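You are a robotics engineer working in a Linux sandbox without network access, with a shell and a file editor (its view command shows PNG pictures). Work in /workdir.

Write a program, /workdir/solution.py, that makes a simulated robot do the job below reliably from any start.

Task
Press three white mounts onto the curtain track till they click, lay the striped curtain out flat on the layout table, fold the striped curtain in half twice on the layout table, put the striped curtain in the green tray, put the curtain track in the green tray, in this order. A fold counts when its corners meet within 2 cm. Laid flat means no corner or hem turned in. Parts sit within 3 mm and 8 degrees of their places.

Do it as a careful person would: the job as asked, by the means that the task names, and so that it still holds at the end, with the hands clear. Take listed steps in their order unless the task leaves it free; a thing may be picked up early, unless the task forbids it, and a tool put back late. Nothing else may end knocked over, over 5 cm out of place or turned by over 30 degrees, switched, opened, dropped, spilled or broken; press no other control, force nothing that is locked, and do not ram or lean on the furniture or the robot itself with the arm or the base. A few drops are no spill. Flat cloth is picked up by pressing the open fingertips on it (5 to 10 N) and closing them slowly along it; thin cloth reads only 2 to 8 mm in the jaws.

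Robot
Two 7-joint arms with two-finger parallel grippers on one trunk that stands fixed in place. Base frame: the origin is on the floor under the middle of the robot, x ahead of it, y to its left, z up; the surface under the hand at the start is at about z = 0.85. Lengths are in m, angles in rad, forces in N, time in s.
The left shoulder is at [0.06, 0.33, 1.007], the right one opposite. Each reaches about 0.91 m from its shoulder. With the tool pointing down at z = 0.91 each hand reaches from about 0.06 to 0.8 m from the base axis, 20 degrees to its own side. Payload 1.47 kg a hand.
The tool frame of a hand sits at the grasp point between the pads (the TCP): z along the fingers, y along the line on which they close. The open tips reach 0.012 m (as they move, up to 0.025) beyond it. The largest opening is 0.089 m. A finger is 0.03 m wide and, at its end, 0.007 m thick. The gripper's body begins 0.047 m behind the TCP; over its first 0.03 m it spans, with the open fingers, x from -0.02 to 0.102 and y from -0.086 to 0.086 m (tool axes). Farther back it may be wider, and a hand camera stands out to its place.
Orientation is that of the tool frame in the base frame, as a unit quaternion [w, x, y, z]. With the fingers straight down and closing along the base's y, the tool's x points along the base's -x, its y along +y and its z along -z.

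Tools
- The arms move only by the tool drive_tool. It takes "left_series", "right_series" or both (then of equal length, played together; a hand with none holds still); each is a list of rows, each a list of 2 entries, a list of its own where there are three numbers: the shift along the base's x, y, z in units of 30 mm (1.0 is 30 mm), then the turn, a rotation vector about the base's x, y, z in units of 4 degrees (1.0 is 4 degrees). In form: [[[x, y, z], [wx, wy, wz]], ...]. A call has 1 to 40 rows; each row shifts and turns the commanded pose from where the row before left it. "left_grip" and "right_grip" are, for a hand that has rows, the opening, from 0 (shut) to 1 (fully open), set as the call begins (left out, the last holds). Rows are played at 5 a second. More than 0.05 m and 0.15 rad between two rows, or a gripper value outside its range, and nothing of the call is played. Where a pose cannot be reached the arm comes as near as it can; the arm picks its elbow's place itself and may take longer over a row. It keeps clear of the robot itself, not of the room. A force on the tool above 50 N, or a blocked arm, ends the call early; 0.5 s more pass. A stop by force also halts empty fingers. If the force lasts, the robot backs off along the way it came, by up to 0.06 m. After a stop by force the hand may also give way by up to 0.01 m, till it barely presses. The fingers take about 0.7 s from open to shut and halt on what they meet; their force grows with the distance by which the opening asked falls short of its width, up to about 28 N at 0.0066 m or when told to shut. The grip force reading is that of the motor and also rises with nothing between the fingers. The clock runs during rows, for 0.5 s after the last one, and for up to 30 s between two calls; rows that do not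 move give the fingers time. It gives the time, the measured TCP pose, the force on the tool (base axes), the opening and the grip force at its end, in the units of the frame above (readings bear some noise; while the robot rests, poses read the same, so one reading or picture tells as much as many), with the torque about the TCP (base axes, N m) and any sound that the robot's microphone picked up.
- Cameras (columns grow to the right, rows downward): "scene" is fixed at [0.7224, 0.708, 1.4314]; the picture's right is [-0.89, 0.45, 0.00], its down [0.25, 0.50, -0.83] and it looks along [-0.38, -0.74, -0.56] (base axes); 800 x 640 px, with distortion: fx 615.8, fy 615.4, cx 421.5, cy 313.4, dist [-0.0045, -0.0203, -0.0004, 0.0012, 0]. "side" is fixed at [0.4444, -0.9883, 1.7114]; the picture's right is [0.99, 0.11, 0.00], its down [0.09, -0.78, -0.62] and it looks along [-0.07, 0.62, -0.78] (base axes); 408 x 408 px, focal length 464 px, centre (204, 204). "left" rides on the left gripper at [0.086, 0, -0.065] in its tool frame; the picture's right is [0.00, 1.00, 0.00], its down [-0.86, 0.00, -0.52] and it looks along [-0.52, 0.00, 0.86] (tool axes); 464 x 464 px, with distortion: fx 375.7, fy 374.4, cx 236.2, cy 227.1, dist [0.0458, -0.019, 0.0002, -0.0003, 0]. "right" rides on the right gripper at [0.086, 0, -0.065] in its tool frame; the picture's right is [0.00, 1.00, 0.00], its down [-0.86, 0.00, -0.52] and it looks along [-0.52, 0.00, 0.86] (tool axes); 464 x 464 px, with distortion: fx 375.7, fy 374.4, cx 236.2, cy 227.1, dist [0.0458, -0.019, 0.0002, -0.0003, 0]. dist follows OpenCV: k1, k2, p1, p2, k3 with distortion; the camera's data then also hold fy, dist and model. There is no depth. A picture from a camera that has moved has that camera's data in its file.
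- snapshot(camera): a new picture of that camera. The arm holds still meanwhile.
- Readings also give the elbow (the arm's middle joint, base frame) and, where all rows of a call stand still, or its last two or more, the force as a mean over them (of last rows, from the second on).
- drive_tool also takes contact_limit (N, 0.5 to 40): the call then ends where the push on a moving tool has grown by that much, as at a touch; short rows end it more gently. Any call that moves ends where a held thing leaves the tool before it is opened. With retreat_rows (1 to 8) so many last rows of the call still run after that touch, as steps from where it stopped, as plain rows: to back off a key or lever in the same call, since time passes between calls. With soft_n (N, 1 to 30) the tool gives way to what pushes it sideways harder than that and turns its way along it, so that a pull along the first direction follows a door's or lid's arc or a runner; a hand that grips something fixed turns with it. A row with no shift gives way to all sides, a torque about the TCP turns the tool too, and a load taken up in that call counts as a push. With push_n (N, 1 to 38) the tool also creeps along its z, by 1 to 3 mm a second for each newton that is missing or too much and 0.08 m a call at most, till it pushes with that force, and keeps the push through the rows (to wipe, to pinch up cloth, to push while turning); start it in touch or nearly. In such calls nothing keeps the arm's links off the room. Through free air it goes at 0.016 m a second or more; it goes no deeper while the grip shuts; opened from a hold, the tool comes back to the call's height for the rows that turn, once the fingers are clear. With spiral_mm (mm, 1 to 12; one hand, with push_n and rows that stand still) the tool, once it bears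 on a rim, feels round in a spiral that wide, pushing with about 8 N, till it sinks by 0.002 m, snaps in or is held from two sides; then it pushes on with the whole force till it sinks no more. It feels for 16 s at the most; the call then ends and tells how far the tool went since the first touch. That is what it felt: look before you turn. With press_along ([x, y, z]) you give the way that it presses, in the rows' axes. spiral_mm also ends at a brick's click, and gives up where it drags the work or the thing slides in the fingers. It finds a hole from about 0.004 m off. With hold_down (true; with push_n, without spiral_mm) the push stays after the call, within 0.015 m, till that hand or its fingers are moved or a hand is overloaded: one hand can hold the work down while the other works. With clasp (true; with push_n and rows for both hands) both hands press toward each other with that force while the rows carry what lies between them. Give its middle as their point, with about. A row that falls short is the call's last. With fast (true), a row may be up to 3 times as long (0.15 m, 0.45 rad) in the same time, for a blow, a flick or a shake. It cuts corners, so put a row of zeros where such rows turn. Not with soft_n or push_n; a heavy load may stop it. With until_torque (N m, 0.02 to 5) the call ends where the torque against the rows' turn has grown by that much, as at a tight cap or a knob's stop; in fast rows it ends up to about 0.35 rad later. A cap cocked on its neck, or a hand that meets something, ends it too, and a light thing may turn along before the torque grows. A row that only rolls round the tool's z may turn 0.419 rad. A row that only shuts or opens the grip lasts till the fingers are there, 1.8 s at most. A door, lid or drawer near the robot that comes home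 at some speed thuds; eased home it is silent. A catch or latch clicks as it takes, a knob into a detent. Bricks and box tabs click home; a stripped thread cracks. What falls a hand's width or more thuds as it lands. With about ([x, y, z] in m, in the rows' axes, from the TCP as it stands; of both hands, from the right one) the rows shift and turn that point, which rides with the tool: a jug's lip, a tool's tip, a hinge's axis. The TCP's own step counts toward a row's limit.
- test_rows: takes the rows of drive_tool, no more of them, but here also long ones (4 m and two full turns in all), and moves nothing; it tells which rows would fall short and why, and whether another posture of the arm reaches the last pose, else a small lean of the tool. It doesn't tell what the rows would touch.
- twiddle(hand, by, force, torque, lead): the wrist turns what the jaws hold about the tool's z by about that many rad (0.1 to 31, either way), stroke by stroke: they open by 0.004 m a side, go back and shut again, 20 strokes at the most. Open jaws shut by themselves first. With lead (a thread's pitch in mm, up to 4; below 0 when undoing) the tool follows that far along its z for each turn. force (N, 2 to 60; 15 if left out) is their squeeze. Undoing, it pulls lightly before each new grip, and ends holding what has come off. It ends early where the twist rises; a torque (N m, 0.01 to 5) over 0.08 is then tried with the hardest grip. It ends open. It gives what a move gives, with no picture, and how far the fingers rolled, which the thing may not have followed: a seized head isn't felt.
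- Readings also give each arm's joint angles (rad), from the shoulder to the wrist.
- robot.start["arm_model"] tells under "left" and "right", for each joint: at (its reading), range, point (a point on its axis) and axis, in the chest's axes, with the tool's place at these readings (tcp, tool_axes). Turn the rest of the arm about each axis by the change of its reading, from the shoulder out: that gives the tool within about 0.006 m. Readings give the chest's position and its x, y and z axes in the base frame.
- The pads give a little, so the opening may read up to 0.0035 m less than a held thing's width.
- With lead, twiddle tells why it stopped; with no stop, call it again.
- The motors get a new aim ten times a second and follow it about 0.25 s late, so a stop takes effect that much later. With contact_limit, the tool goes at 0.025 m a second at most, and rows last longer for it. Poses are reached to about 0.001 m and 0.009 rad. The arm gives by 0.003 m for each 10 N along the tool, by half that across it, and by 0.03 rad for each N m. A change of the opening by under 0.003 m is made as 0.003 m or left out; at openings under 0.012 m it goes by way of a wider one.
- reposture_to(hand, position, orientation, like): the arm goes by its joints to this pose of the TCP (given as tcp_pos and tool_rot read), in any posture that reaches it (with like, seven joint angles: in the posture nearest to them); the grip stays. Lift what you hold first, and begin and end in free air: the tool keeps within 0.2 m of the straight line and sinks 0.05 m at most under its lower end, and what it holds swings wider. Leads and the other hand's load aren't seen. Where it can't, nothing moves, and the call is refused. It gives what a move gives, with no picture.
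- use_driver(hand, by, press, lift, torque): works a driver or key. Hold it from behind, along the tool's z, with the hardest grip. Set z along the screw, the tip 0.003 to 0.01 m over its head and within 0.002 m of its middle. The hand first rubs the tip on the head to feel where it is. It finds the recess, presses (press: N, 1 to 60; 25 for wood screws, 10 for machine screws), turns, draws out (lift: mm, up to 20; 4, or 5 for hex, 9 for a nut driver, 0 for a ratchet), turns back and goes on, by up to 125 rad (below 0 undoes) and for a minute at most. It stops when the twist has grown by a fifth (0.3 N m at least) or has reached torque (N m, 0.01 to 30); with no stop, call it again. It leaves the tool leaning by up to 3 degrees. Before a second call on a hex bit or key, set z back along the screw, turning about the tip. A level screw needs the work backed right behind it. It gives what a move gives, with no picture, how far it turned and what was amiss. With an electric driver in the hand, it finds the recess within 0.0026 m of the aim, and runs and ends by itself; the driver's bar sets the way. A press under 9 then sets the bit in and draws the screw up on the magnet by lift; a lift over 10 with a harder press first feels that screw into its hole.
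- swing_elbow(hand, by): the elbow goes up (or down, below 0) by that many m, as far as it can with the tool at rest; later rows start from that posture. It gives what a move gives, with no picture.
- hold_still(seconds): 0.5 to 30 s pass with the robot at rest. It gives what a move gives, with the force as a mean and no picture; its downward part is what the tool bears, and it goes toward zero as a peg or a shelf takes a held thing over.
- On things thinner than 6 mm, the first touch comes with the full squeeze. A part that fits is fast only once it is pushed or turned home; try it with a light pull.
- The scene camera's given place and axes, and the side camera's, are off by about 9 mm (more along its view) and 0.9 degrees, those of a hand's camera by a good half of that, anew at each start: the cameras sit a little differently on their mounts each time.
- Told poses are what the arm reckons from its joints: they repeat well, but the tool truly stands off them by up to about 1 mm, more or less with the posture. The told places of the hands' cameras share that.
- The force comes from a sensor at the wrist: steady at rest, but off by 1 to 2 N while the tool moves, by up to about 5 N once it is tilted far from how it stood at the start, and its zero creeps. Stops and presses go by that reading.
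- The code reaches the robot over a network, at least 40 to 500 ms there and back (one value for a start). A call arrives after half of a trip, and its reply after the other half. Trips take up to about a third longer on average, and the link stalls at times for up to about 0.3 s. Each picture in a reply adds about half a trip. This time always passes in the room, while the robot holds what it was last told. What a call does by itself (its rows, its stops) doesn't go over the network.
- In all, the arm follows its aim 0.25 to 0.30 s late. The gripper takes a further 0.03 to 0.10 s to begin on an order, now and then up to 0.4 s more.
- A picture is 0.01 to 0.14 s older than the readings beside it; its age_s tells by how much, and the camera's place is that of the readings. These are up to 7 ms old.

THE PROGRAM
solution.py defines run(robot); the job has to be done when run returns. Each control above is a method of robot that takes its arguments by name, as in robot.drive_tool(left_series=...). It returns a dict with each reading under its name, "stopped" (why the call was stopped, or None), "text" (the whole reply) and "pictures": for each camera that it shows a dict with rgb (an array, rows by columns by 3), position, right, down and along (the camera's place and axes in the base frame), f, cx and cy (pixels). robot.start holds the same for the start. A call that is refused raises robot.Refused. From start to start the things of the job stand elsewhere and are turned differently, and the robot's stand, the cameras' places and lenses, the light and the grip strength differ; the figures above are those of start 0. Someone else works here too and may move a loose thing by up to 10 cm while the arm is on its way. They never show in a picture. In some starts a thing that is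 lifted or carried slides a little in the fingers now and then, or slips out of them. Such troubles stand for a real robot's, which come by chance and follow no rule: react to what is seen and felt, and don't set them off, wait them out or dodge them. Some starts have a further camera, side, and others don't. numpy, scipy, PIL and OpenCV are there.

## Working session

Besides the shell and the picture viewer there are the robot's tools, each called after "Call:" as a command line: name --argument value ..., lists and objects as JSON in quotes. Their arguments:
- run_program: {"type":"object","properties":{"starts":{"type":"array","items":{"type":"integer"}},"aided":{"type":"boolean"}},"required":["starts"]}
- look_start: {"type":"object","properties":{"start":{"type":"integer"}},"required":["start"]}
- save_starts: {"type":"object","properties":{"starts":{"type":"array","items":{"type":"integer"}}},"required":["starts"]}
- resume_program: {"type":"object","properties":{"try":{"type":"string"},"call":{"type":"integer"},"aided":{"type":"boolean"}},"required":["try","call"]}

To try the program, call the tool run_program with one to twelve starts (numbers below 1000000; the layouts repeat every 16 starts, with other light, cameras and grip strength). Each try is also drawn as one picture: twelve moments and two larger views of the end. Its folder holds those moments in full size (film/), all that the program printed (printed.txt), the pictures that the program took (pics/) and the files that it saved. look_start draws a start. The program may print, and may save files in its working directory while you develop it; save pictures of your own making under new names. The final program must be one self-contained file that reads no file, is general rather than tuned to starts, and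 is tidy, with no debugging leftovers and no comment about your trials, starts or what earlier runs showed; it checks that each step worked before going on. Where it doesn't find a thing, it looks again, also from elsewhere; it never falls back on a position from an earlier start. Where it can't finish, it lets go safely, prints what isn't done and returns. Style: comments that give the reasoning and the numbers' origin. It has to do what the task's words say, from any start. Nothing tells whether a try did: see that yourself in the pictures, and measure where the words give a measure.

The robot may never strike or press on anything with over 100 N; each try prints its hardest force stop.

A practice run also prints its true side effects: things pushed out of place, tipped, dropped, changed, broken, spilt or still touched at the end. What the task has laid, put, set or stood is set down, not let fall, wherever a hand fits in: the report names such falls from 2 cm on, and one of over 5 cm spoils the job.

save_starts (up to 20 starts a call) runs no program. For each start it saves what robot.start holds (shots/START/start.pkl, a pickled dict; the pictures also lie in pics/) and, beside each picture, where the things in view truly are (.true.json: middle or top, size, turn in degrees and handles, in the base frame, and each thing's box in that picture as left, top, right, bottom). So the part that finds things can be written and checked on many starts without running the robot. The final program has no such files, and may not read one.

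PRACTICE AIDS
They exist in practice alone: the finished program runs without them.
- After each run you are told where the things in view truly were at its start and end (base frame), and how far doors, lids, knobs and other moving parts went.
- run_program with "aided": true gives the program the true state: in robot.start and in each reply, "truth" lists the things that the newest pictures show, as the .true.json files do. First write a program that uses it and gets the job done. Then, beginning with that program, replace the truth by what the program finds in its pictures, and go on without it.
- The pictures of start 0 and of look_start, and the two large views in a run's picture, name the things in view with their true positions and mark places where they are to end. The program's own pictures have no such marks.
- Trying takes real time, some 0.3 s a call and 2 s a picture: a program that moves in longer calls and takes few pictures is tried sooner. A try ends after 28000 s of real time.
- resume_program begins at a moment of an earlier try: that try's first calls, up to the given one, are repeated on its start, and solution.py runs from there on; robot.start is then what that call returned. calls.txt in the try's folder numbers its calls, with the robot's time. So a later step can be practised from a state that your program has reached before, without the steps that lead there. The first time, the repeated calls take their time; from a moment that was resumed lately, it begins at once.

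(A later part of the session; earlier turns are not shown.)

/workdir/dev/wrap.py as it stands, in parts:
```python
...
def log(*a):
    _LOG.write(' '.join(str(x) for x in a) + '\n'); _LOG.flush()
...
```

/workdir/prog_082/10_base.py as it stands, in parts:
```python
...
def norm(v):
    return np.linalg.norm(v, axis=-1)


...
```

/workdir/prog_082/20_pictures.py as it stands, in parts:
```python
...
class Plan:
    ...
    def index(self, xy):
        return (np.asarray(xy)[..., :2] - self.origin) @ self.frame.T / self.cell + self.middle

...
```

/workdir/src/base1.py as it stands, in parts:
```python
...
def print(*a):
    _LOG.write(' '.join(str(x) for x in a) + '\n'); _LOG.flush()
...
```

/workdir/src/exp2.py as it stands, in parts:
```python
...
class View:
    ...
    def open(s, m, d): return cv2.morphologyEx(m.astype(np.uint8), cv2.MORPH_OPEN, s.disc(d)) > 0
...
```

```bash
cd /workdir; diff prog_082/70_curtain.py prog/70_curtain.py; diff prog_081/70_curtain.py prog_082/70_curtain.py | head -60; cd dev; python pp.py "fold 0.12" 081 082 | cut -c1-200
```

```text
31c31
<     def astride(end, other, opening, side=0, twist=0.0):
---
>     def astride(end, other, opening, side=0):
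36,38c36,38
<         end, yaw = end - side * opening / 2 * normal(along), heading(along) + twist
<         return Pinch(Pose(at_height(end + aside * along, PINCH_Z), yaw), side * normal(unit(yaw)),
<                      opening, along, normal(along), end)
---
>         end = end - side * opening / 2 * normal(along)
>         return Pinch(Pose(at_height(end + aside * along, PINCH_Z), heading(along)),
>                      side * normal(along), opening, along, normal(along), end)
187,189c187,190
<     At the open edges both layers have to be gathered alike. Under 45 mm of opening the lower
<     one is missed (the jaws then read under 3 mm), over 50 mm the upper one is drawn in by 15 mm
<     more than the lower. The left finger rests, so that the layers cannot slide as a whole.
---
>     Both layers have to rise in one arch, and do so if 43 % of the length stays outside either
>     finger. With more, the lower layer buckles off centre (the jaws then read under 3 mm); with
>     less, the upper one is drawn in 15 mm farther. An arch that is left from a failed pinch
>     counts as gathered. The left finger rests, so that the layers cannot slide as a whole.
192,195c193,198
<     # The outline's middle lies 1.5 mm to the left of that of the corners.
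<     near, far = (np.mean(side, 0) - (0, 0.0015) for side in (box[:2], box[2:]))
<     pinches = [replace(Pinch.astride(near, far, 0.047 + wider, -1, -0.2), bite=(0.0028, 0.006)),
<                replace(Pinch.astride(far, near, 0.047, 1), bite=(0.0007, 0.006))]
---
>     near, far = (np.mean(side, 0) for side in (box[:2], box[2:]))
>     sides = [cloth.breadth(near, far), cloth.breadth(far, near)]
>     pinches = []
>     for (end, length), (other, _), side, least in zip(sides, sides[::-1], (-1, 1), (0.0028, 0.0007)):
>         opening = max(length - 2 * 0.4277 * max(length, 0.335) + wider, 0.025)
>         pinches.append(replace(Pinch.astride(end, other, opening, side), bite=(least, 0.006)))
464c467
<         for wider in (0, 0.002, 0.005, 0.01):
---
>         for wider in (0, 0.002, 0.004, 0.006):
506c509
<     def tow(self, cloth, tray):
---
>     def tow(self, cloth, tray, depth, bite):
514,516c517,520
<         # From the bare table to 24 mm inside the crease: that takes both of its layers, no more.
<         pose = Pose(at_height((a + b) / 2 + 0.024 * inward, PINCH_Z), heading(a - b))
<         if not self.pinch({'right': Pinch(pose, -inward, 0.04, bite=(0.0007, 0.006))}):
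---
>         if tray.holds((a + b) / 2, 0.04):       # the fingers would catch the rim
>             raise GiveUp('it lies on the rim of the tray')
>         pose = Pose(at_height((a + b) / 2 + depth * inward, PINCH_Z), heading(a - b))
>         if not self.pinch({'right': Pinch(pose, -inward, 0.04, bite=bite)}, (7,)):
525c529
<         for xy in points + [tray.across(v) for v in np.linspace(0.11, -0.04, 6)]:
---
>         for xy in points + [tray.across(v) for v in np.linspace(0.11, -0.028, 6)]:
531c535
<         end = path[-1].at(at_height(tray.across(-0.09), TABLE + TIP + 0.02))
---
>         end = path[-1].at(at_height(tray.across(-0.078), TABLE + TIP + 0.02))
537,542c541,549
<         """Bring the packet into the tray."""
<         for _ in range(3):
<             self.tow(cloth, self.tray())
<             cloth = self.look()
<             if self.tray().holds(cloth.outline):
<                 return
---
>         """Bring the packet into the tray. A pinch from the bare table to 26 mm inside the crease
>         takes both of its layers; if the jaws read 2 mm they have the outer one alone."""
>         tray = self.tray()
>         for depth, least in ((0.026, 0.0023), (0.029, 0.0023), (0.032, 0.0023), (0.028, 0.0007)):
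>             self.tow(cloth, tray, depth, (least, 0.012))
>             cloth = self.look(1.2)
>             tray = self.tray()
>             if tray.holds(cloth.outline, 0.008):    # seen from aside, the walls shift its outline
>                 return tray
194c194
<     pinches = [replace(Pinch.astride(near, far, 0.047 + wider, -1, -0.2), bite=(0.0029, 0.006)),
---
>     pinches = [replace(Pinch.astride(near, far, 0.047 + wider, -1, -0.2), bite=(0.0028, 0.006)),
417c417
<         for attempt in range(14):
---
>         for attempt in range(9):
479,482d478
<     def corners_meet(self, attempt):
<         packet = self.look(1.08)
<         return packet if packet.flaw(2) < (0.007, 0.008, 0.01, 0.013)[min(attempt, 3)] else None
< 
484,485c480,482
<         """Lay the curtain out and fold it, all over again if its corners do not meet."""
<         for attempt in range(5):
---
>         """Lay the curtain out and fold it, all over again if its corners do not meet. Layers
>         that are 2 cm apart put the outline 11 mm off; the later the attempt, the more may pass."""
>         for leeway in (0.011, 0.013, 0.016):
490,492c487,491
<                 packet = cloth.flaw(2) < 0.03 and self.corners_meet(attempt)
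<                 if packet:
<                     return packet
---
>             if cloth.flaw(2) < 0.03:
>                 cloth = self.look(1.08)
>                 if cloth.flaw(2) < leeway:
>                     print(f'Folded; the outline is true to {1000 * cloth.flaw(2):.0f} mm.')
>                     return cloth
081.36 1 x284 z 4.7 6.1 6.9 6.9 6.5 Fy -1.4 -2.6 -2.7 -1.6 -2.1 Fz  5.3  9.3  9.3  7.0  5.9 gf  1.4  0.9  1.6 27.7 28.1 w 35.2 23.2 11.2 2.9 2.9 | L 3.2 4 F
081.36 2 x282 z 4.6 6.1 6.6 6.9 6.8 Fy -1.1 -1.8 -2.5 -1.7 -1.9 Fz  4.1  9.2  9.0  7.3  7.2 gf  1.0  0.1  2.3  7.8  5.9 w 35.2 23.9 11.6 4.4 3.6 | L 2.9 28 T
081.36 3 x285 z 4.8 5.9 6.2 6.4 6.2 Fy -0.9 -1.9 -2.4 -2.0 -1.6 Fz  3.7  7.9  7.8  7.7  5.9 gf  1.2  0.6  3.6 27.2 27.4 w 33.3 23.6 11.6 3.2 3.2 | L 3.2 27 T
081.40 1 x282 z 5.2 6.2 6.7 6.9 6.6 Fy -0.9 -2.1 -2.5 -1.8 -1.5 Fz  3.7  9.1  9.2  6.0  6.4 gf  1.3  1.2  1.5 27.8 27.7 w 36.0 23.5 11.5 2.0 2.0 | L 2.7 28 F
081.40 2 x281 z 5.0 6.3 7.1 7.1 6.5 Fy -0.5 -2.7 -2.0 -1.9 -1.8 Fz  2.8  8.7  8.9  6.6  6.5 gf  0.6  1.0  0.6  2.9 28.0 w 36.7 24.8 12.5 4.0 2.7 | L 3.2 10 F
081.40 3 x282 z 4.5 6.2 6.7 6.9 6.5 Fy -0.5 -1.3 -2.3 -2.3 -1.6 Fz  2.5  9.1  8.8  8.7  6.4 gf  0.6  0.4  0.3 10.9 10.6 w 37.2 24.8 12.5 3.2 3.2 | L 3.2 8 T
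081.40 4 x278 z 5.2 6.1 7.0 6.9 6.5 Fy -1.0 -2.5 -2.4 -1.4 -1.7 Fz  3.9  9.3  9.0  6.3  6.7 gf  1.8  1.0  1.7 11.8 11.6 w 35.5 23.5 11.2 2.0 2.0 | L 3.2 12 F
081.45 1 x284 z 5.0 6.2 6.8 6.6 6.5 Fy -0.8 -1.8 -2.4 -1.8 -2.0 Fz  4.3  7.6  9.0  6.6  7.1 gf  1.1  0.2  1.2  7.8  7.5 w 35.7 23.1 11.1 4.8 4.8 | L 3.6 8 T
081.46 1 x336 z 5.2 6.3 7.1 7.1 6.6 Fy -0.6 -1.9 -2.3 -2.1 -1.6 Fz  5.9  8.6  8.2  8.1  5.8 gf  1.1  0.8  2.0  7.3  7.2 w 35.2 23.2 11.6 4.0 4.0 | L 3.6 11 T
081.46 2 x334 z 5.4 6.4 7.2 7.0 6.7 Fy -0.4 -1.9 -2.1 -0.1 -1.7 Fz  3.5  7.2  8.7  6.7  8.0 gf  0.9  0.8  0.1  7.9  7.3 w 35.6 22.0 12.0 3.6 3.6 | L 3.2 6 T
081.49 1 x286 z 5.0 6.5 7.1 7.0 6.7 Fy -0.5 -1.7 -1.7 -1.4 -1.1 Fz  4.3  9.0  9.0  6.7  6.5 gf  0.6  1.0  1.4 25.8 26.5 w 33.5 22.4 10.8 3.6 3.6 | L 2.7 26 T
081.56 1 x286 z 5.3 6.4 6.9 7.0 6.8 Fy -0.8 -1.3 -2.2 -2.3 -1.9 Fz  3.7  7.6  9.0  7.3  6.8 gf  1.8  0.6  1.4  3.8 23.2 w 35.1 24.2 11.7 2.7 2.0 | L 2.3 23 F
081.56 2 x286 z 5.1 6.2 7.0 6.9 6.5 Fy -0.1 -0.9 -1.4 -2.4 -2.1 Fz  2.9  8.4  7.8  8.3  6.7 gf  1.4  0.6  0.6  3.7  3.3 w 35.5 23.0 12.1 3.5 3.5 | L 3.1 5 T
081.58 1 x333 z 4.2 5.7 6.0 6.1 5.8 Fy -0.9 -1.7 -1.8 -1.8 -1.2 Fz  3.4  8.1  7.7  8.0  5.7 gf  1.2  0.4  1.5 27.7 28.0 w 35.2 21.1 12.1 3.5 3.5 | L 4.8 18 T
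081.61 1 x286 z 5.0 6.2 6.8 6.8 6.4 Fy -0.3 -1.1 -1.3 -1.6 -1.9 Fz  3.5  8.1  7.4  7.9  8.0 gf  1.4  0.1  0.2  5.9  6.1 w 35.3 22.9 10.9 4.0 4.0 | L 3.1 12 T
081.62 1 x336 z 4.9 6.5 6.9 7.1 6.8 Fy -0.6 -1.6 -2.4 -1.8 -1.6 Fz  4.8  7.2  9.0  7.5  6.4 gf  1.1  0.9  1.7  3.3  3.8 w 33.6 23.5 12.0 3.2 3.2 | L 3.2 6 T
081.62 2 x333 z 5.3 6.5 6.9 6.9 6.7 Fy -0.2 -2.0 -1.9 -1.6 -1.2 Fz  2.4  8.3  8.0  8.0  6.4 gf  1.1  0.3  1.4 28.2 27.6 w 35.3 22.9 11.1 3.6 3.6 | L 4.4 8 T
081.63 1 x284 z 5.3 6.6 7.0 7.1 6.8 Fy -0.9 -2.4 -2.3 -2.1 -2.1 Fz  5.3  9.1  9.0  7.1  7.4 gf  0.9  0.8  1.8  8.6  8.5 w 34.8 22.4 11.2 3.2 3.2 | L 4.0 9 T
081.63 2 x283 z 5.5 6.7 7.2 7.2 6.8 Fy -0.6 -1.9 -2.2 -1.6 -1.8 Fz  4.1  8.8  9.1  7.0  7.1 gf  1.1  1.0  1.6  6.6  6.9 w 34.4 22.4 11.2 2.5 2.5 | L 4.0 9 F
081.65 1 x286 z 5.2 6.2 6.7 6.9 6.6 Fy -0.6 -2.4 -2.0 -2.0 -2.2 Fz  3.5  9.6  9.1  7.5  7.8 gf  1.2  0.6  2.4 20.0 27.7 w 35.9 22.2 11.7 3.9 3.5 | L 3.5 10 T
081.66 1 x237 z 4.9 6.0 6.6 6.8 6.2 Fy -0.8 -0.2 -2.7 -1.6 -1.8 Fz  4.5  8.7  9.7  6.5  6.8 gf  2.0  0.5  2.1  8.4  8.0 w 35.1 22.4 11.2 3.9 3.9 | L 3.1 3 T
082.100 1 x289 z 4.9 6.5 6.8 6.9 6.4 Fy -0.8 -1.6 -1.5 -1.6 -1.8 Fz  4.8  9.4  7.7  7.4  6.6 gf  1.0  0.2  1.4  8.8  9.2 w 33.6 21.2 11.5 4.4 4.4 | L 3.6 6 T
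082.101 1 x239 z 4.6 5.9 6.4 6.4 6.1 Fy  0.5 -2.1 -1.4 -0.8 -1.9 Fz  3.3  9.3  8.8  6.5  6.7 gf  1.3  0.9  2.4 16.5 28.0 w 35.1 23.7 9.9 4.1 3.6 | L 3.2 8 T
082.102 1 x235 z 5.1 6.0 6.7 6.7 6.3 Fy -0.6 -1.3 -2.5 -2.1 -2.0 Fz  3.0  7.6  9.3  7.5  6.6 gf  0.3  1.0  1.1  4.2  4.0 w 35.4 23.1 11.2 2.4 2.4 | L 3.7 8 F
082.102 2 x237 z 4.7 5.9 6.6 6.8 6.6 Fy -0.6 -2.3 -2.5 -1.6 -1.8 Fz  4.4  9.4  9.5  7.6  6.4 gf  1.6  0.5  0.8  5.3  4.7 w 37.1 24.8 12.2 4.1 4.1 | L 2.4 7 T
082.102 3 x233 z 4.9 6.3 6.8 6.7 6.4 Fy -0.2 -1.2 -1.7 -2.0 -1.1 Fz  3.8  7.7  7.8  8.1  5.8 gf  0.4  0.3  4.2 10.2  9.5 w 34.7 22.8 11.9 4.1 3.7 | L 8.2 19 F
082.102 4 x233 z 4.7 6.1 6.7 6.9 6.6 Fy  0.0 -1.7 -1.8 -0.6 -1.6 Fz  3.0  9.3  8.3  8.2  6.4 gf  0.8  0.5  1.9 14.8 12.0 w 34.7 22.4 13.3 8.2 7.1 | L 2.7 8 F
082.102 5 x232 z 4.3 5.8 6.7 6.7 6.5 Fy  0.3 -0.7 -2.0 -1.0 -1.0 Fz  2.1  9.2  8.7  6.4  6.5 gf  1.2  0.5  2.9 27.6 27.5 w 38.1 26.5 11.6 2.7 2.7 | L 2.7 7 F
082.102 6 x231 z 4.0 5.5 6.4 6.7 6.3 Fy  0.4 -0.7 -1.8 -0.8 -1.2 Fz  0.7  7.4 10.3  8.0  5.6 gf  0.8  0.9  1.7  5.0  3.6 w 42.5 28.6 14.3 4.1 3.7 | L 2.7 13 T
082.102 7 x231 z 4.7 6.2 6.7 6.8 7.0 Fy -1.0 -2.4 -2.2 -2.7 -1.1 Fz  3.5  8.4  8.0  8.1  7.7 gf  1.2  0.4  2.4 28.5 28.0 w 33.3 23.5 11.9 2.0 2.0 | L 8.2 21 F
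082.103 1 x334 z 5.2 6.2 6.9 6.7 6.6 Fy -0.7 -1.9 -1.0 -2.1 -1.7 Fz  3.2  7.7  7.9  7.7  6.9 gf  0.7  0.5  1.0 28.8 27.4 w 35.6 21.2 11.6 4.0 4.0 | L 3.6 7 T
082.104 1 x286 z 5.5 6.5 7.2 7.1 6.9 Fy -0.7 -2.0 -1.9 -1.8 -2.3 Fz  4.7  7.6  7.2  7.3  8.1 gf  0.6  0.3  2.7 28.4 27.5 w 34.8 22.5 11.2 3.5 3.5 | L 3.5 8 T
082.105 1 x237 z 5.3 6.5 7.0 6.8 6.6 Fy -0.1 -1.9 -0.9 -1.7 -0.3 Fz  3.8  8.6  7.8  7.9  5.7 gf  1.3  1.0  0.9  8.0  7.9 w 34.7 22.4 10.4 3.5 3.5 | L 3.5 4 T
082.106 1 x334 z 4.7 5.8 6.2 6.3 5.9 Fy  0.0 -0.2 -1.5 -1.8 -1.2 Fz  3.4  6.1  7.3  7.3  5.4 gf  1.7  0.8  1.0 28.5 28.6 w 33.9 21.6 12.0 1.9 1.9 | L 1.9 28 F
082.106 2 x335 z 4.3 5.6 6.3 6.4 5.8 Fy -0.4 -1.5 -1.4 -1.1 -1.5 Fz  3.2  7.7  7.8  7.1  7.1 gf  0.2  0.9  2.0  4.9  5.6 w 35.5 23.2 12.0 3.2 3.2 | L 2.9 13 T
082.107 1 x336 z 5.2 6.4 7.1 6.9 6.7 Fy -0.9 -2.3 -2.5 -2.1 -1.8 Fz  4.2  8.6  8.3  7.7  6.5 gf  0.8  0.6  3.0 28.1 28.0 w 35.6 23.2 10.5 4.1 4.1 | L 2.7 28 T
082.108 1 x232 z 5.4 7.0 7.5 7.2 7.0 Fy -1.4 -1.6 -2.4 -1.7 -1.5 Fz  6.4  9.1  9.9  7.3  5.2 gf  1.4  0.8  2.1  4.7  3.9 w 34.0 22.0 11.6 2.4 2.4 | L 3.2 12 F
082.108 2 x230 z 5.1 6.6 7.3 7.6 7.1 Fy -0.8 -2.2 -2.3 -2.0 -1.2 Fz  4.9  9.0  8.8  7.1  7.0 gf  1.0  0.4  2.6 25.8 25.5 w 36.0 23.6 12.0 8.4 8.4 | L 8.4 19 F
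082.108 3 x229 z 5.0 6.4 7.1 7.5 7.0 Fy -0.2 -2.3 -2.8 -1.2 -1.8 Fz  3.3  9.5  9.8  6.8  7.0 gf  1.3  0.2  3.1 28.5 28.0 w 38.0 24.8 12.0 2.8 2.8 | L 2.8 12 F
082.108 4 x228 z 4.2 6.1 7.2 7.5 7.0 Fy  0.0 -1.9 -2.3 -1.1 -2.2 Fz  1.2  9.7  9.5  7.4  7.3 gf  1.8  1.4  1.6 11.9 11.6 w 40.8 28.4 12.0 3.2 3.2 | L 2.8 12 T
082.109 1 x284 z 5.4 6.5 6.9 7.1 6.6 Fy -1.1 -2.3 -1.7 -1.0 -2.1 Fz  4.0  7.9  8.8  6.8  6.9 gf  0.9  0.1  2.1 27.8 27.4 w 34.4 22.0 10.0 3.6 3.6 | L 3.2 8 T
082.110 1 x335 z 5.9 6.9 7.8 7.5 7.1 Fy -0.8 -1.7 -1.2 -2.2 -1.5 Fz  5.0  8.4  7.5  7.8  6.0 gf  1.2  0.3  1.5 28.5 28.1 w 34.8 22.4 11.6 2.0 2.0 | L 3.6 10 F
082.110 2 x330 z 5.7 6.7 7.5 7.7 7.6 Fy -1.1 -1.9 -1.1 -2.3 -1.9 Fz  4.7  7.4  9.2  8.5  7.8 gf  1.2  0.6  1.1 27.8 27.3 w 36.8 22.4 12.8 9.2 9.2 | L 4.0 7 F
082.110 3 x334 z 5.7 6.9 7.6 7.6 7.2 Fy -1.2 -2.2 -1.3 -1.2 -2.1 Fz  6.0  8.3  8.7  7.7  6.8 gf  1.1  0.4  1.8  3.5  3.4 w 35.2 23.6 11.6 2.4 2.4 | L 3.2 9 F
082.110 4 x333 z 5.4 7.0 7.5 7.5 7.2 Fy -1.4 -2.1 -2.7 -1.3 -2.0 Fz  4.5  7.6  9.9  7.0  8.1 gf  0.9  0.9  1.4  7.4  7.5 w 36.8 24.8 10.8 2.8 2.8 | L 4.4 6 F
082.110 5 x331 z 5.2 6.6 7.4 7.7 7.3 Fy -0.9 -1.9 -2.0 -1.0 -2.0 Fz  4.2  8.6  7.6  7.1  7.5 gf  0.7  0.9  2.1  3.2 27.8 w 39.2 26.0 13.2 4.0 2.8 | L 3.6 10 F
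082.110 6 x328 z 4.4 6.0 7.4 7.6 7.1 Fy -0.2 -2.0 -1.6 -1.7 -2.2 Fz  1.5  8.8  8.9  7.5  7.3 gf  0.9  0.3  1.6 12.8 12.6 w 42.8 26.8 12.4 3.2 2.8 | L 7.6 25 F
082.110 7 x333 z 5.8 6.8 7.6 7.7 7.3 Fy -0.6 -2.2 -2.2 -2.0 -1.6 Fz  4.2  8.2  7.8  7.7  5.5 gf  1.1  0.1  1.9 27.7 28.4 w 35.2 23.2 12.0 3.6 3.6 | L 4.4 7 T
082.111 1 x285 z 5.7 7.1 7.5 7.4 7.3 Fy -1.2 -1.5 -2.0 -1.9 -1.8 Fz  4.4  8.1  9.1  7.1  6.9 gf  1.9  0.5  1.0 27.4 28.1 w 34.3 21.8 10.1 3.9 3.5 | L 3.1 12 T
```

```bash
cd /workdir/dev; for i in 20 21 22 23 24 25 26 27 28 29; do echo "=== var$i"; head -c 1500 var$i.py; done
```

```text
=== var20
# one-sided F2, nudge trials, tow
class Late(Exception): pass
def close(self, cloth, z):
    self.arms.travel({'left': overhead((cloth.centre[0] - 0.03, cloth.centre[1]), z)}); self.arms.look('left')
def gaps(name):
    t = [t for t in PROXY.truth or [] if t['name'] == 'striped curtain']
    if t:
        c = np.array(t[0]['own_corners']); g = [int(1000 * norm(c[i] - c[j])) for i in range(4) for j in range(i) if norm(c[i] - c[j]) < 0.12]
        print(f'{name} {g}', end='; '); return g
def well_folded(self, cloth, folds):
    log('> checked', folds); close(self, cloth, 1.15 if folds == 1 else 1.07)
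    log('FOLD', folds, gaps(f'F{folds}'))
    return cloth.flaw(folds) < 0.05
CurtainWork.well_folded = well_folded
_call = Arms.call
def call(self, *a, **k):
    if PROXY.clock > LIMIT: raise Late()
    return _call(self, *a, **k)
Arms.call = call
LIMIT = 300
for _n in ('drag', 'lay', 'shake_out', 'unpinch'):
    def _d(fn, n=_n):
        def g(*a, **k): print(n[0], end=''); return fn(*a, **k)
        return g
    setattr(CurtainWork, _n, _d(getattr(CurtainWork, _n)))

def cs():
    return np.array([t for t in PROXY.truth if t['name'] == 'striped curtain'][0]['own_corners'])[:, :2]
def report(name, before):
    d = ((cs() - before) * 1000).round().astype(int).tolist(); log('NUDGE', name, d); print('\n  ', name, str(d).replace(' ', ''), end=' '); gaps('')
def stroke(arms, force, pin, back=0.06):
    c = cs(); at = c[1] + (0.03, -back - 0.025)
    pose = Pose(at_height(at, PINCH_Z +=== var21
class Late(Exception): pass
def close(self, cloth, z):
    self.arms.travel({'left': overhead((cloth.centre[0] - 0.03, cloth.centre[1]), z)}); self.arms.look('left')
def cs():
    return np.array([t for t in PROXY.truth if t['name'] == 'striped curtain'][0]['own_corners'])
def gaps(name):
    if not PROXY.truth: return
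    c = cs(); g = [int(1000 * norm(c[i] - c[j])) for i in range(4) for j in range(i) if norm(c[i] - c[j]) < 0.12]
    d = str(((c[1:] - c[0])[:, :2] * 1000).round().astype(int).tolist()).replace(' ', '')
    print(f'{name} {max(g) if len(g) == 6 else g}', d if len(g) == 6 else '', end='; '); log('GAPS', name, g, d); return g
_call = Arms.call
def call(self, *a, **k):
    if PROXY.clock > LIMIT: raise Late()
    return _call(self, *a, **k)
Arms.call = call
LIMIT = 300
for _n in ('drag', 'lay', 'shake_out', 'unpinch'):
    def _d(fn, n=_n):
        def g(*a, **k): print(n[0], end=''); return fn(*a, **k)
        return g
    setattr(CurtainWork, _n, _d(getattr(CurtainWork, _n)))
def quick_clear(arms, work):
    scene = work.survey(); edge = scene.table.edge
    for m in list(scene.loose):
        if m.head[0] < edge + 0.53 and abs(m.head[1]) < 0.3:
            ways = sorted(work.mount_grasps(scene, [m]), key=lambda w: w[0])
            if not ways: continue
            _, hand, _, yaw, pitch, shift, _ = ways[0]; g = legal(hand, m.grasp(yaw, pitch, shift))
            arms.travel({hand: g.drawn_back(0.06)}, 0.06); arms.move({hand: g}); arms.stay([hand], 0, rest=2)
=== var22
exec(open('/workdir/dev/common.py').read().replace("'shake_out', ", "'swivel', "))
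def run(robot):
    global LIMIT
    LIMIT = 9999
    arms, table = resumed(robot, f'067_start{START}')
    W = CurtainWork(arms, table); W.handled = True; W.near = np.array([0.48, 0.0])
    c = W.look(); see(arms, 'before')
    W.swivel(c, PI); c = W.look(); see(arms, 'swivelled')
    ways = list(W.lay_holds(c)); print([round(h.cost, 2) for h in ways])
    if ways:
        W.lay(min(ways, key=lambda h: h.cost)); c = W.look(); see(arms, 'laid'); print(c.flaw())
=== var23
exec(open('/workdir/dev/common.py').read())
def well_folded(self, cloth, folds):
    log('> checked', folds); close(self, cloth, 1.15 if folds == 1 else 1.07); gaps(f'F{folds}')
    return cloth.flaw(folds) < 0.05
CurtainWork.well_folded = well_folded
_lay_flat = CurtainWork.lay_flat
def lay_flat(self):
    global FORCED
    cloth = _lay_flat(self); print(' flaw %.3f' % cloth.flaw(), end='; ')
    if not FORCED and START % 3 == 0 and PROXY.clock < 330:
        FORCED = True; self.swivel(cloth); cloth = _lay_flat(self); print(' flaw %.3f' % cloth.flaw(), end='; ')
    return cloth
CurtainWork.lay_flat = lay_flat
_park = TrackWork.park_track
def park(self):
    table = _park(self); print('parked t%d;' % PROXY.clock, end=' ')
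    d = dict(table.__dict__); d['plan'] = dict(d['plan'].__dict__)
    import pickle; pickle.dump((self.arms.errors, d), open('state.pkl', 'wb')); return table
TrackWork.park_track = park
_tow = CurtainWork.tow
def tow(self, *a): _tow(self, *a); gaps('tray')
CurtainWork.tow = tow
_main = run
def run(robot):
    global LIMIT, FORCED
    LIMIT, FORCED = 540, False
    try: _main(robot)
    except Late: print('late')
=== var24
exec(open('/workdir/dev/common.py').read())
def pinch(self, pinches, forces=(7, 10, 10), shut=0.0):
    arms, todo = self.arms, pinches
    for hand, p in pinches.items(): p.pose = legal(hand, p.pose)
    force = forces[0]; opening = max(p.opening for p in todo.values())
    poses = {hand: p.opened(opening) for hand, p in todo.items()}
    arms.travel({hand: pose.z(0.945) for hand, pose in poses.items()}, opening)
    arms.move(poses, step=0.03); arms.stay(todo, rest=2, push_n=force)
    self.work_jaws(todo, (0.75, 0.5, 0.25, (SHUT if len(todo) == 2 else 0) / opening), force)
    arms.move({hand: arms.pose(hand).up(0.008) for hand in todo}, rest=2)
    print('w', [round(arms.width(h) * 1000, 1) for h in todo], [arms.readings[h + '_grip_force'] for h in todo], end=' ')
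    return True
CurtainWork.pinch = pinch
_hang = CurtainWork.hang
def hang(self, *a):
    r = _hang(self, *a); c = cs(); print('hang z', ((c[1:, 2] - c[0, 2]) * 1000).round().astype(int).tolist(), end=' '); return r
CurtainWork.hang = hang
def tow(self, cloth, tray):
    box = cloth.quadrangle()[0]
    sides = [(box[k - 1], box[k]) for k in range(4) if norm(box[k] - box[k - 1]) > norm(box[k - 1] - box[k - 2])]
    a, b = max(sides, key=lambda side: sum(side) @ (1, -1))
    inward = normal(b - a) / norm(b - a)
    self.pinch({'right': Pinch(Pose(at_height((a + b) / 2 + TOW * inward, PINCH_Z), heading(a - b)), -inward, TOW + 0.016)})
    gaps('pinched')
    start = self.arms.pose('right')
    way = 0.4 * norm(sta=== var25
exec(open('/workdir/dev/common.py').read())
def well_folded(self, cloth, folds):
    if folds == 2: log('> checked', folds); close(self, cloth, 1.07)
    gaps(f'F{folds}')
    return cloth.flaw(folds) < 0.05
CurtainWork.well_folded = well_folded
STARTS = list(range(56, 68))
def run(robot):
    global STEER, TOW, SQUARE, SHIFT, DRAW, TOW_HEIGHT, LIMIT
    K = STARTS.index(START)
    arms = Arms(robot); arms.calibrate(); work = TrackWork(arms); LIMIT = 160
    try:
        curtain = CurtainWork(arms, quick_clear(arms, work)); print('t%d;' % PROXY.clock, end=' '); LIMIT = 275
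        d = dict(curtain.table.__dict__); d['plan'] = dict(d['plan'].__dict__)
        import pickle; pickle.dump((arms.errors, d), open('state.pkl', 'wb'))
        STEER, DRAW = ((True, 0.085), (True, 0.06), (False, 0.085))[K % 3]
        SQUARE, SHIFT = ((0, 0.003), (0.3, 0))[K // 3 % 2]
        TOW_HEIGHT = (0.1, 0.125)[K // 6]
        v = (int(STEER), DRAW, SQUARE, SHIFT, TOW_HEIGHT); print(*v, end=' '); log('VAR', *v)
        cloth = curtain.fold_twice(); print('t%d' % PROXY.clock, end='; ')
        curtain.tow(cloth, curtain.tray()); print('w%.1f' % 0, end=' '); gaps('tray'); cloth = curtain.look(); print('t%d' % PROXY.clock)
    except GiveUp as t: print('Not done', t)
    except Late: return print('late')
=== var26
exec(open('/workdir/dev/common.py').read())
def well_folded(self, cloth, folds):
    gaps(f'F{folds}')
    return cloth.flaw(folds) < 0.05
CurtainWork.well_folded = well_folded
_trace(CurtainWork, 'smooth')
STARTS = [56, 58, 59, 60, 61, 62, 63, 64, 65, 66, 36, 38]
def run(robot):
    global BETA, SMOOTH, STRETCH, LIMIT
    K = STARTS.index(START)
    arms = Arms(robot); arms.calibrate(); work = TrackWork(arms); LIMIT = 160
    try:
        curtain = CurtainWork(arms, quick_clear(arms, work)); print('t%d;' % PROXY.clock, end=' '); LIMIT = 290
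        d = dict(curtain.table.__dict__); d['plan'] = dict(d['plan'].__dict__)
        import pickle; pickle.dump((arms.errors, d), open('state.pkl', 'wb'))
        BETA, SMOOTH = ((0.1, None), (0, (0.012, -0.004)), (0, (0.022, 0)), (0, (0.018, -0.012)))[K % 4]
        STRETCH = (0, 0.005, 0.012)[K // 4]
        v = (BETA, SMOOTH, STRETCH); print(*v, end=' '); log('VAR', *v)
        cloth = curtain.fold_twice(); print('t%d' % PROXY.clock, end='; ')
        curtain.tow(cloth, curtain.tray()); gaps('tray'); print('t%d' % PROXY.clock)
    except GiveUp as t: print('Not done', t)
    except Late: return print('late')
=== var27
exec(open('/workdir/dev/common.py').read())
def well_folded(self, cloth, folds):
    if folds == 2: log('> checked', folds); close(self, cloth, 1.07)
    gaps(f'F{folds}')
    return cloth.flaw(folds) < 0.05
CurtainWork.well_folded = well_folded
_trace(CurtainWork, 'smooth')
_smooth = CurtainWork.smooth
def smooth(self, cloth):
    global TOP
    c = cs(); TOP = max(np.argsort(c[:, 0])[:2], key=lambda i: c[i, 1]); _smooth(self, cloth)
CurtainWork.smooth = smooth
def top_corner(): return cs()[TOP, :2]
STARTS = [56, 58, 61, 62, 63, 65, 66, 36, 40, 45, 46, 49]
def run(robot):
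    global BETA, SMOOTH, STATIC, NEAR_OPEN, FAR_OPEN, LIMIT
    K = STARTS.index(START)
    arms = Arms(robot); arms.calibrate(); work = TrackWork(arms); LIMIT = 130
    try:
        curtain = CurtainWork(arms, quick_clear(arms, work)); print('t%d;' % PROXY.clock, end=' '); LIMIT = 300
        d = dict(curtain.table.__dict__); d['plan'] = dict(d['plan'].__dict__)
        import pickle; pickle.dump((arms.errors, d), open('state.pkl', 'wb'))
        BETA, SMOOTH = 0.1, ((0.028, 0.01), (0.04, 0.022))[K % 2]
        STATIC, NEAR_OPEN = ((0.141, 0.046), (0.144, 0.046), (0.141, 0.05))[K % 3]
        FAR_OPEN = (0.058, 0.047)[K // 6]
        v = (SMOOTH[0], STATIC, NEAR_OPEN, FAR_OPEN); print(*v, end=' '); log('VAR', *v)
        cloth = curtain.fold_twice(); print('t%d' % PROXY.clock, end='; ')
        curtain.tow(cloth, curtain.tray()); gaps('tray'); print('t%d' % PROXY.clock)
    except GiveUp as t: print('Not d=== var28
exec(open('/workdir/dev/common.py').read())
def well_folded(self, cloth, folds):
    if folds == 2: log('> checked', folds); close(self, cloth, 1.07)
    gaps(f'F{folds}')
    return cloth.flaw(folds) < 0.05
CurtainWork.well_folded = well_folded
_trace(CurtainWork, 'smooth')
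STARTS = [56, 58, 61, 62, 63, 65, 66, 36, 40, 45, 46, 49]
def run(robot):
    global HALF, SPAN, RISE, TWIST, LIMIT
    K = STARTS.index(START)
    arms = Arms(robot); arms.calibrate(); work = TrackWork(arms); LIMIT = 130
    try:
        curtain = CurtainWork(arms, quick_clear(arms, work)); print('t%d;' % PROXY.clock, end=' '); LIMIT = 300
        d = dict(curtain.table.__dict__); d['plan'] = dict(d['plan'].__dict__)
        import pickle; pickle.dump((arms.errors, d), open('state.pkl', 'wb'))
        HALF, SPAN, RISE = ((0.137, 0.025, 0.01), (0.133, 0.027, 0.014), (0.1405, 0.02, 0.01))[K % 3]
        TWIST = (0, -0.2)[K % 2]
        v = (HALF, SPAN, RISE, TWIST); print(*v, end=' '); log('VAR', *v)
        cloth = curtain.fold_twice(); print('t%d' % PROXY.clock, end='; ')
        curtain.tow(cloth, curtain.tray()); gaps('tray'); print('t%d' % PROXY.clock)
    except GiveUp as t: print('Not done', t)
    except Late: return print('late')
=== var29
exec(open('/workdir/dev/common.py').read())
_meet = CurtainWork.corners_meet
def corners_meet(self, attempt):
    log('> checked', 2); packet = self.look(1.08); gaps('F2'); f = packet.flaw(2); print('fl%.1f t%d' % (1000 * f, PROXY.clock), end='; ')
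    return packet if attempt and f < (0.007, 0.008, 0.01, 0.013)[min(attempt, 3)] else None
CurtainWork.corners_meet = corners_meet
_first = CurtainWork.first_fold
def first_fold(self, cloth):
    tl = cloth.plan.xy[cloth.tape][:, 1].mean() > cloth.centre[1]
    cloth = _first(self, cloth); gaps(' TL F1' if tl else ' F1'); return cloth
CurtainWork.first_fold = first_fold
_unfold = CurtainWork.unfold
def unfold(self, cloth):
    print('U', end=''); _unfold(self, cloth)
CurtainWork.unfold = unfold
_trace(CurtainWork, 'smooth')
def run(robot):
    global LIMIT
    arms = Arms(robot); arms.calibrate(); work = TrackWork(arms); LIMIT = 130
    try:
        curtain = CurtainWork(arms, quick_clear(arms, work)); print('t%d;' % PROXY.clock, end=' '); LIMIT = 470
        d = dict(curtain.table.__dict__); d['plan'] = dict(d['plan'].__dict__)
        import pickle; pickle.dump((arms.errors, d), open('state.pkl', 'wb'))
        cloth = curtain.fold_twice()
        curtain.tow(cloth, curtain.tray()); gaps('tray'); print('t%d' % PROXY.clock)
    except GiveUp as t: print('Not done', t)
    except Late: return print('late')
```

```bash
cd /workdir/dev; cat > fb.py <<'E'
import sys, re, ast, glob, numpy as np
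np.set_printoptions(legacy='1.25', suppress=True, precision=2)
I = lambda v: ' '.join('%3d' % round(x) for x in v)
rows = []; X = []
for run in sys.argv[1:]:
  for f in sorted(glob.glob(f'/workdir/runs/{run}_start*/log.txt')):
    on = False; rec = []; cur = {}; pre = None; c = None
    for l in open(f):
        if l.startswith('> smooth'): pre = c
        if l.startswith('> fold '): on = True; rec.append(dict(first=None, hang=None, open=None, shut=None, pre=pre))
        elif l.startswith('> look'): on = False
        if l.startswith('   T curtain'): c = np.array(ast.literal_eval(l[l.index('[['):l.index(']]') + 2])) * 1000
        if not on: continue
        r = rec[-1]
        if l.startswith('['):
            cur = {h: (np.array(ast.literal_eval(p)) * 1000, round(float(w) * 1000, 1)) for h, p, w in re.findall(r'\| ([lr]) (\[[^\]]*\]) F\[[^\]]*\] w([\d.]+)', l)}
            if 'push_n' in l and r['open'] is None and len(cur) == 2: r['open'] = dict(cur); r['first'] = c
            if r['open'] and r['shut'] is None and 'push_n' not in l and len(cur) == 2: r['shut'] = dict(cur)
        if l.startswith('   T curtain'):
            if c[:, 2].max() < 850 and c[:, 2].min() < 835: r['hang'] = c
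            r['last'] = c
    for q, r in zip(rec, rec[1:]):
        c0, f0 = r['first'], q['first']
        if c0 is None or f0 is None or r['shut'] is None or np.linalg.norm(c0[0] - c0[1]) > 60 or np.linalg.norm(c0[0] - c0[3]) < 200 or np.linalg.norm(f0[0] - f0[1]) < 300: continue
        o = [1, 0, 3, 2] if c0[0, 1] > 0 else [3, 2, 1, 0]
        tl, ll, lr, tr = c0[o]
        def shear(f0):
            TL, LL, LR, TR = f0[o][:, :2]; al = (TL - TR + LL - LR); al /= np.linalg.norm(al)
            return al @ (LL + LR - TL - TR) / 2
        (p, w) = r['open']['r']; s, m = p[1] + w / 2, p[1] - w / 2
        d = (ll[1] + lr[1] - tl[1] - tr[1]) / 2
        e = r['last']; gap = max(np.linalg.norm(a - b) for a in e for b in e)
        ww = r['shut']['r'][1]
        line = f"{f.split('/')[-2].replace('_start', '.'):7s} {'A' if c0[0,1] > 0 else 'B'} near-is-top {f0[o[0], 0] < f0[o[1], 0]:d} sh0 {shear(q['pre']) if q['pre'] is not None else 0:5.0f} sh {shear(f0):5.1f} d {d:4.1f} dx {I([ll[0] - tl[0], lr[0] - tr[0]])} S {I([tl[1] - s, ll[1] - s])} M {I([m - lr[1], m - tr[1]])} o{w:3.0f} in {I([p[0] - (tl[0] + tr[0]) / 2, p[0] - (ll[0] + lr[0]) / 2])} w {ww:4.1f} {r['shut']['l'][1]:4.1f} {'MISS' if ww < 2.85 else ''} {'gap %d' % gap if gap < 100 else ''}"
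        rows.append((d, line)); X.append((shear(f0), d, shear(q['pre']) if q['pre'] is not None else np.nan))
for _, l in sorted(rows): print(l)
X = np.array(X); print(np.polyfit(X[:, 0], X[:, 1], 1), np.corrcoef(X[:, 0], X[:, 1])[0, 1], X.mean(0), X.std(0))
E
python fb.py 076 080 081 083; echo; python fb.py 075 074 | cut -c1-150
```

```text
076.66  A near-is-top 1 sh0    -9 sh -16.6 d -3.0 dx  23   1 S 141 137 M 144 142 o 46 in  12   0 w  4.4  3.1  gap 25
081.46  B near-is-top 1 sh0    11 sh  12.5 d -2.0 dx   3   1 S 140 139 M 148 145 o 47 in  13  11 w  3.6  3.2  gap 21
081.49  A near-is-top 1 sh0     1 sh  -8.9 d -2.0 dx   3   1 S 142 141 M 144 142 o 48 in  13  11 w  3.6  2.7  gap 13
083.200 A near-is-top 1 sh0     0 sh -10.0 d -2.0 dx   3   2 S 145 144 M 144 141 o 44 in  17  15 w  3.7  4.1  gap 11
081.66  A near-is-top 1 sh0    -3 sh -10.3 d -1.5 dx   2  -2 S 143 142 M 143 141 o 47 in  10  10 w  3.9  3.1  gap 18
080.49  A near-is-top 1 sh0     4 sh  -4.0 d -1.0 dx   2   1 S 138 139 M 141 138 o 55 in  18  16 w 19.6 18.4  
080.61  A near-is-top 1 sh0     1 sh  -6.5 d -1.0 dx   2   4 S 137 136 M 141 140 o 56 in  17  14 w 19.5 21.1  gap 21
080.65  A near-is-top 1 sh0     2 sh  -7.6 d -1.0 dx   2   1 S 136 138 M 144 141 o 54 in  17  15 w 19.5 19.5  
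081.58  A near-is-top 1 sh0     2 sh  -5.2 d -1.0 dx   3   0 S 142 143 M 144 141 o 47 in  11  10 w  3.5  4.8  gap 14
081.62  B near-is-top 1 sh0    -3 sh   9.4 d -1.0 dx   4   2 S 144 142 M 144 143 o 47 in  13  10 w  3.6  4.4  gap 13
081.36  B near-is-top 1 sh0    -9 sh -10.9 d -0.5 dx   3   1 S 144 144 M 143 142 o 47 in  11   9 w  3.2  3.2  gap 23
081.45  A near-is-top 1 sh0   -11 sh -17.4 d -0.5 dx   4   2 S 139 142 M 146 142 o 47 in  12   9 w  4.8  3.6  gap 12
083.209 A near-is-top 1 sh0     0 sh   0.3 d -0.5 dx  -1   3 S 147 150 M 147 143 o 41 in  14  13 w  3.7  3.7  gap 10
083.210 A near-is-top 1 sh0     0 sh  -7.3 d -0.5 dx   2  -1 S 140 140 M 142 141 o 51 in  15  14 w  3.5  2.3  gap 13
076.49  A near-is-top 1 sh0     2 sh  -4.2 d  0.0 dx   2   0 S 140 141 M 143 142 o 50 in  13  12 w  4.0  3.6  gap 12
080.45  A near-is-top 1 sh0    -0 sh  -6.4 d  0.0 dx   2   4 S 132 133 M 139 138 o 62 in  16  13 w 24.8 24.8  gap 10
083.206 A near-is-top 1 sh0     0 sh  -4.9 d  0.0 dx   3   0 S 142 144 M 146 144 o 44 in  16  14 w  2.8  4.0 MISS 
083.208 A near-is-top 1 sh0     0 sh  -3.4 d  0.0 dx   2   2 S 141 142 M 145 144 o 47 in  16  14 w  3.5  4.1  gap 11
080.66  A near-is-top 1 sh0    -4 sh -12.1 d  0.5 dx   4  -3 S 133 134 M 137 137 o 62 in  16  16 w 24.4 24.7  gap 39
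081.61  A near-is-top 1 sh0     2 sh  -5.8 d  0.5 dx   3   2 S 141 142 M 144 144 o 47 in  13  11 w  4.0  3.1  gap 9
081.62  A near-is-top 1 sh0    -0 sh  -5.7 d  0.5 dx   3   2 S 138 141 M 145 143 o 47 in  14  11 w  3.2  3.2  gap 14
080.56  A near-is-top 1 sh0     2 sh  -5.9 d  1.0 dx   2   0 S 133 134 M 136 137 o 62 in  16  15 w 23.8 25.0  gap 15
081.65  A near-is-top 1 sh0     1 sh  -5.7 d  1.0 dx   0   0 S 140 145 M 144 141 o 47 in  13  13 w  3.5  3.5  gap 9
076.45  A near-is-top 1 sh0    -0 sh  -5.0 d  1.5 dx   3   1 S 141 145 M 145 144 o 46 in  12  10 w  4.0  4.4  gap 10
076.46  A near-is-top 1 sh0     6 sh  -1.3 d  1.5 dx   3   1 S 143 146 M 141 141 o 46 in  12  10 w  2.0  2.8 MISS 
080.58  A near-is-top 1 sh0     0 sh  -3.9 d  1.5 dx   3   1 S 128 131 M 133 133 o 69 in  17  15 w 26.4 27.9  gap 21
081.36  A near-is-top 1 sh0    -3 sh -10.8 d  1.5 dx   4   2 S 143 146 M 142 142 o 48 in  12   9 w  2.9  3.2  
076.36  A near-is-top 1 sh0     8 sh  -0.0 d  2.0 dx   1   2 S 143 147 M 141 141 o 46 in  11  10 w  2.5  3.6 MISS 
076.61  A near-is-top 1 sh0     3 sh  -3.3 d  2.0 dx   5   2 S 140 142 M 141 143 o 50 in  13   9 w  4.0  4.7  gap 8
081.40  B near-is-top 1 sh0    11 sh  23.8 d  2.0 dx  -7   4 S 138 146 M 147 143 o 47 in   6   8 w  2.0  3.2 MISS 
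083.207 A near-is-top 1 sh0     0 sh  -5.3 d  2.0 dx   0   2 S 138 143 M 143 142 o 51 in  16  15 w  2.5  2.7 MISS 
083.211 A near-is-top 1 sh0     0 sh  -3.0 d  2.0 dx   2   3 S 141 146 M 143 142 o 47 in  18  16 w  3.6  2.8  gap 22
080.40  A near-is-top 1 sh0     8 sh  -0.5 d  2.5 dx  -1   3 S 135 140 M 139 139 o 57 in  17  16 w 19.5 19.2  gap 34
080.62  A near-is-top 1 sh0     5 sh  -4.1 d  2.5 dx   2   0 S 130 134 M 136 137 o 63 in  16  15 w 23.9 26.0  gap 20
081.56  A near-is-top 1 sh0     4 sh  -4.7 d  2.5 dx   4   0 S 138 142 M 144 144 o 47 in  12  10 w  2.0  2.3 MISS 
076.65  A near-is-top 1 sh0     4 sh  -1.1 d  3.0 dx   3   1 S 140 145 M 139 140 o 50 in  11   9 w  2.7  2.7 MISS gap 38
080.63  A near-is-top 1 sh0     5 sh  -1.7 d  3.0 dx   0   3 S 127 132 M 133 134 o 70 in  16  15 w 27.2 26.0  
083.201 A near-is-top 1 sh0     0 sh   1.7 d  3.0 dx   5   3 S 136 139 M 141 144 o 52 in  17  13 w  3.3  3.9  gap 30
083.202 A near-is-top 1 sh0     0 sh   0.5 d  3.0 dx   3   1 S 140 145 M 142 143 o 48 in  17  15 w  2.4  3.7 MISS 
083.203 A near-is-top 1 sh0     0 sh  -4.8 d  3.0 dx   0  -2 S 141 147 M 144 144 o 45 in  15  16 w  2.4  1.9 MISS 
083.205 A near-is-top 1 sh0     0 sh   2.7 d  3.5 dx  -1   0 S 139 147 M 144 143 o 48 in  15  15 w  2.7  3.2 MISS 
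081.46  A near-is-top 1 sh0     5 sh  -1.3 d  4.0 dx   3   1 S 138 142 M 144 148 o 47 in  13  11 w  4.0  3.6  gap 17
081.63  A near-is-top 1 sh0     6 sh  -2.9 d  4.0 dx  -1   4 S 139 144 M 143 146 o 47 in  12  10 w  3.2  4.0  gap 17
076.56  A near-is-top 1 sh0     9 sh   3.4 d  4.5 dx  -6   1 S 140 147 M 140 142 o 46 in   9  12 w  3.1  2.7  gap 14
076.40  A near-is-top 1 sh0    10 sh   3.2 d  5.0 dx   0   2 S 140 147 M 138 141 o 50 in  11  10 w  2.5  2.5 MISS 
076.62  A near-is-top 1 sh0     6 sh  -0.7 d  5.0 dx   4   0 S 140 146 M 141 146 o 46 in  13  11 w  2.3  4.0 MISS 
081.40  A near-is-top 1 sh0    11 sh   2.8 d  5.0 dx   0   2 S 139 147 M 142 144 o 47 in  10   9 w  2.0  2.7 MISS 
080.36  A near-is-top 1 sh0    11 sh  -0.3 d  5.5 dx   0   0 S 128 136 M 130 133 o 70 in  15  15 w 25.3 26.4  gap 34
080.46  A near-is-top 1 sh0     7 sh  -0.2 d  5.5 dx   0   1 S 126 133 M 131 135 o 70 in  16  16 w 25.2 26.0  gap 20
081.63  B near-is-top 1 sh0    10 sh   4.9 d  5.5 dx  -3   1 S 140 147 M 141 145 o 47 in   8   9 w  2.5  4.0 MISS 
076.63  A near-is-top 1 sh0     0 sh  -0.6 d  6.5 dx   0   3 S 143 151 M 137 142 o 46 in  11  10 w  2.5  4.4 MISS 
[0.14 1.96] 0.4094579685256728 [-2.92  1.54   nan] [6.68 2.33  nan]

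075.59  A near-is-top 1 sh0     0 sh  -5.0 d  2.5 dx   0   2 S 133 135 M 137 140 o 58 in   8   7 w  3.1  3.9  gap 22
074.63  A near-is-top 1 sh0     0 sh  12.6 d  3.0 dx  -9   1 S 131 137 M 139 139 o 58 in   4   8 w  3.2  3.2  gap 24
075.56  A near-is-top 1 sh0     0 sh   0.6 d  4.5 dx   1  -2 S 128 135 M 140 142 o 58 in   9  10 w  2.7  3.5 MISS gap 18
074.58  A near-is-top 1 sh0     0 sh   2.4 d  5.0 dx   2   1 S 129 137 M 139 141 o 58 in   9   7 w  2.9  3.5  gap 21
075.58  A near-is-top 1 sh0     2 sh   1.3 d  5.0 dx   3   0 S 130 136 M 140 144 o 58 in  10   8 w  2.9  8.4  
075.61  A near-is-top 1 sh0     0 sh   4.4 d  5.0 dx   2   5 S 126 134 M 141 143 o 58 in  11   7 w  2.8  2.8 MISS gap 22
075.66  A near-is-top 1 sh0     3 sh   0.4 d  5.0 dx   3  -3 S 133 139 M 136 140 o 58 in   7   7 w  2.9  9.6  
075.36  A near-is-top 1 sh0     2 sh  -2.5 d  5.5 dx  -1   1 S 135 142 M 135 139 o 58 in  10  10 w  2.9  3.6  gap 23
075.62  A near-is-top 1 sh0     5 sh   4.3 d  5.5 dx   3   0 S 129 135 M 139 144 o 58 in  10   8 w  3.6  3.6  gap 19
074.66  A near-is-top 1 sh0     0 sh   3.0 d  6.0 dx   2  -4 S 130 138 M 137 141 o 58 in   6   8 w  3.1  8.8  
075.63  A near-is-top 1 sh0     9 sh   4.2 d  6.0 dx   0   1 S 131 140 M 139 142 o 58 in   9   9 w  2.9  2.9  gap 21
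075.60  A near-is-top 1 sh0    -1 sh  -1.4 d  6.5 dx   6   2 S 126 136 M 140 143 o 58 in  11   7 w  3.1  3.9  gap 22
075.65  A near-is-top 1 sh0     0 sh   4.5 d  6.5 dx  -1   0 S 126 138 M 141 142 o 58 in  10  10 w  3.1  3.5  gap 25
075.38  A near-is-top 1 sh0     6 sh   5.9 d  7.0 dx   1   0 S 133 142 M 137 142 o 58 in  10   9 w  3.5  8.8  
075.64  A near-is-top 1 sh0     8 sh   6.7 d  7.5 dx   4   1 S 127 137 M 139 144 o 58 in  10   8 w  3.2  3.6  gap 18
074.56  A near-is-top 1 sh0     0 sh   6.6 d  8.0 dx   1  -1 S 127 139 M 140 144 o 58 in  10  10 w  3.1  2.7  gap 19
074.62  A near-is-top 1 sh0     0 sh   5.3 d  9.0 dx   3  -1 S 126 139 M 138 143 o 58 in  10   9 w  3.6  2.7  gap 20
074.64  A near-is-top 1 sh0     0 sh   7.3 d  9.0 dx   2  -1 S 126 138 M 138 144 o 58 in   8   8 w  3.2  3.6  gap 19
074.65  A near-is-top 1 sh0     0 sh   7.7 d  9.0 dx   0   0 S 127 140 M 137 142 o 58 in   9   9 w  3.5  2.7  gap 19
074.59  A near-is-top 1 sh0     0 sh   8.1 d  9.5 dx   3   1 S 126 138 M 138 145 o 58 in   9   7 w  3.1  3.9  gap 19
074.61  A near-is-top 1 sh0     0 sh  -7.1 d  9.5 dx   8   2 S 125 138 M 137 143 o 58 in  11   6 w  3.1  3.1  gap 19
074.60  A near-is-top 1 sh0     0 sh   9.4 d 11.0 dx   1  -1 S 129 142 M 135 144 o 58 in   9   9 w  2.8  2.5 MISS gap 20
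[0.13 6.13] 0.28559458455666764 [3.57 6.61  nan] [4.63 2.17  nan]
```

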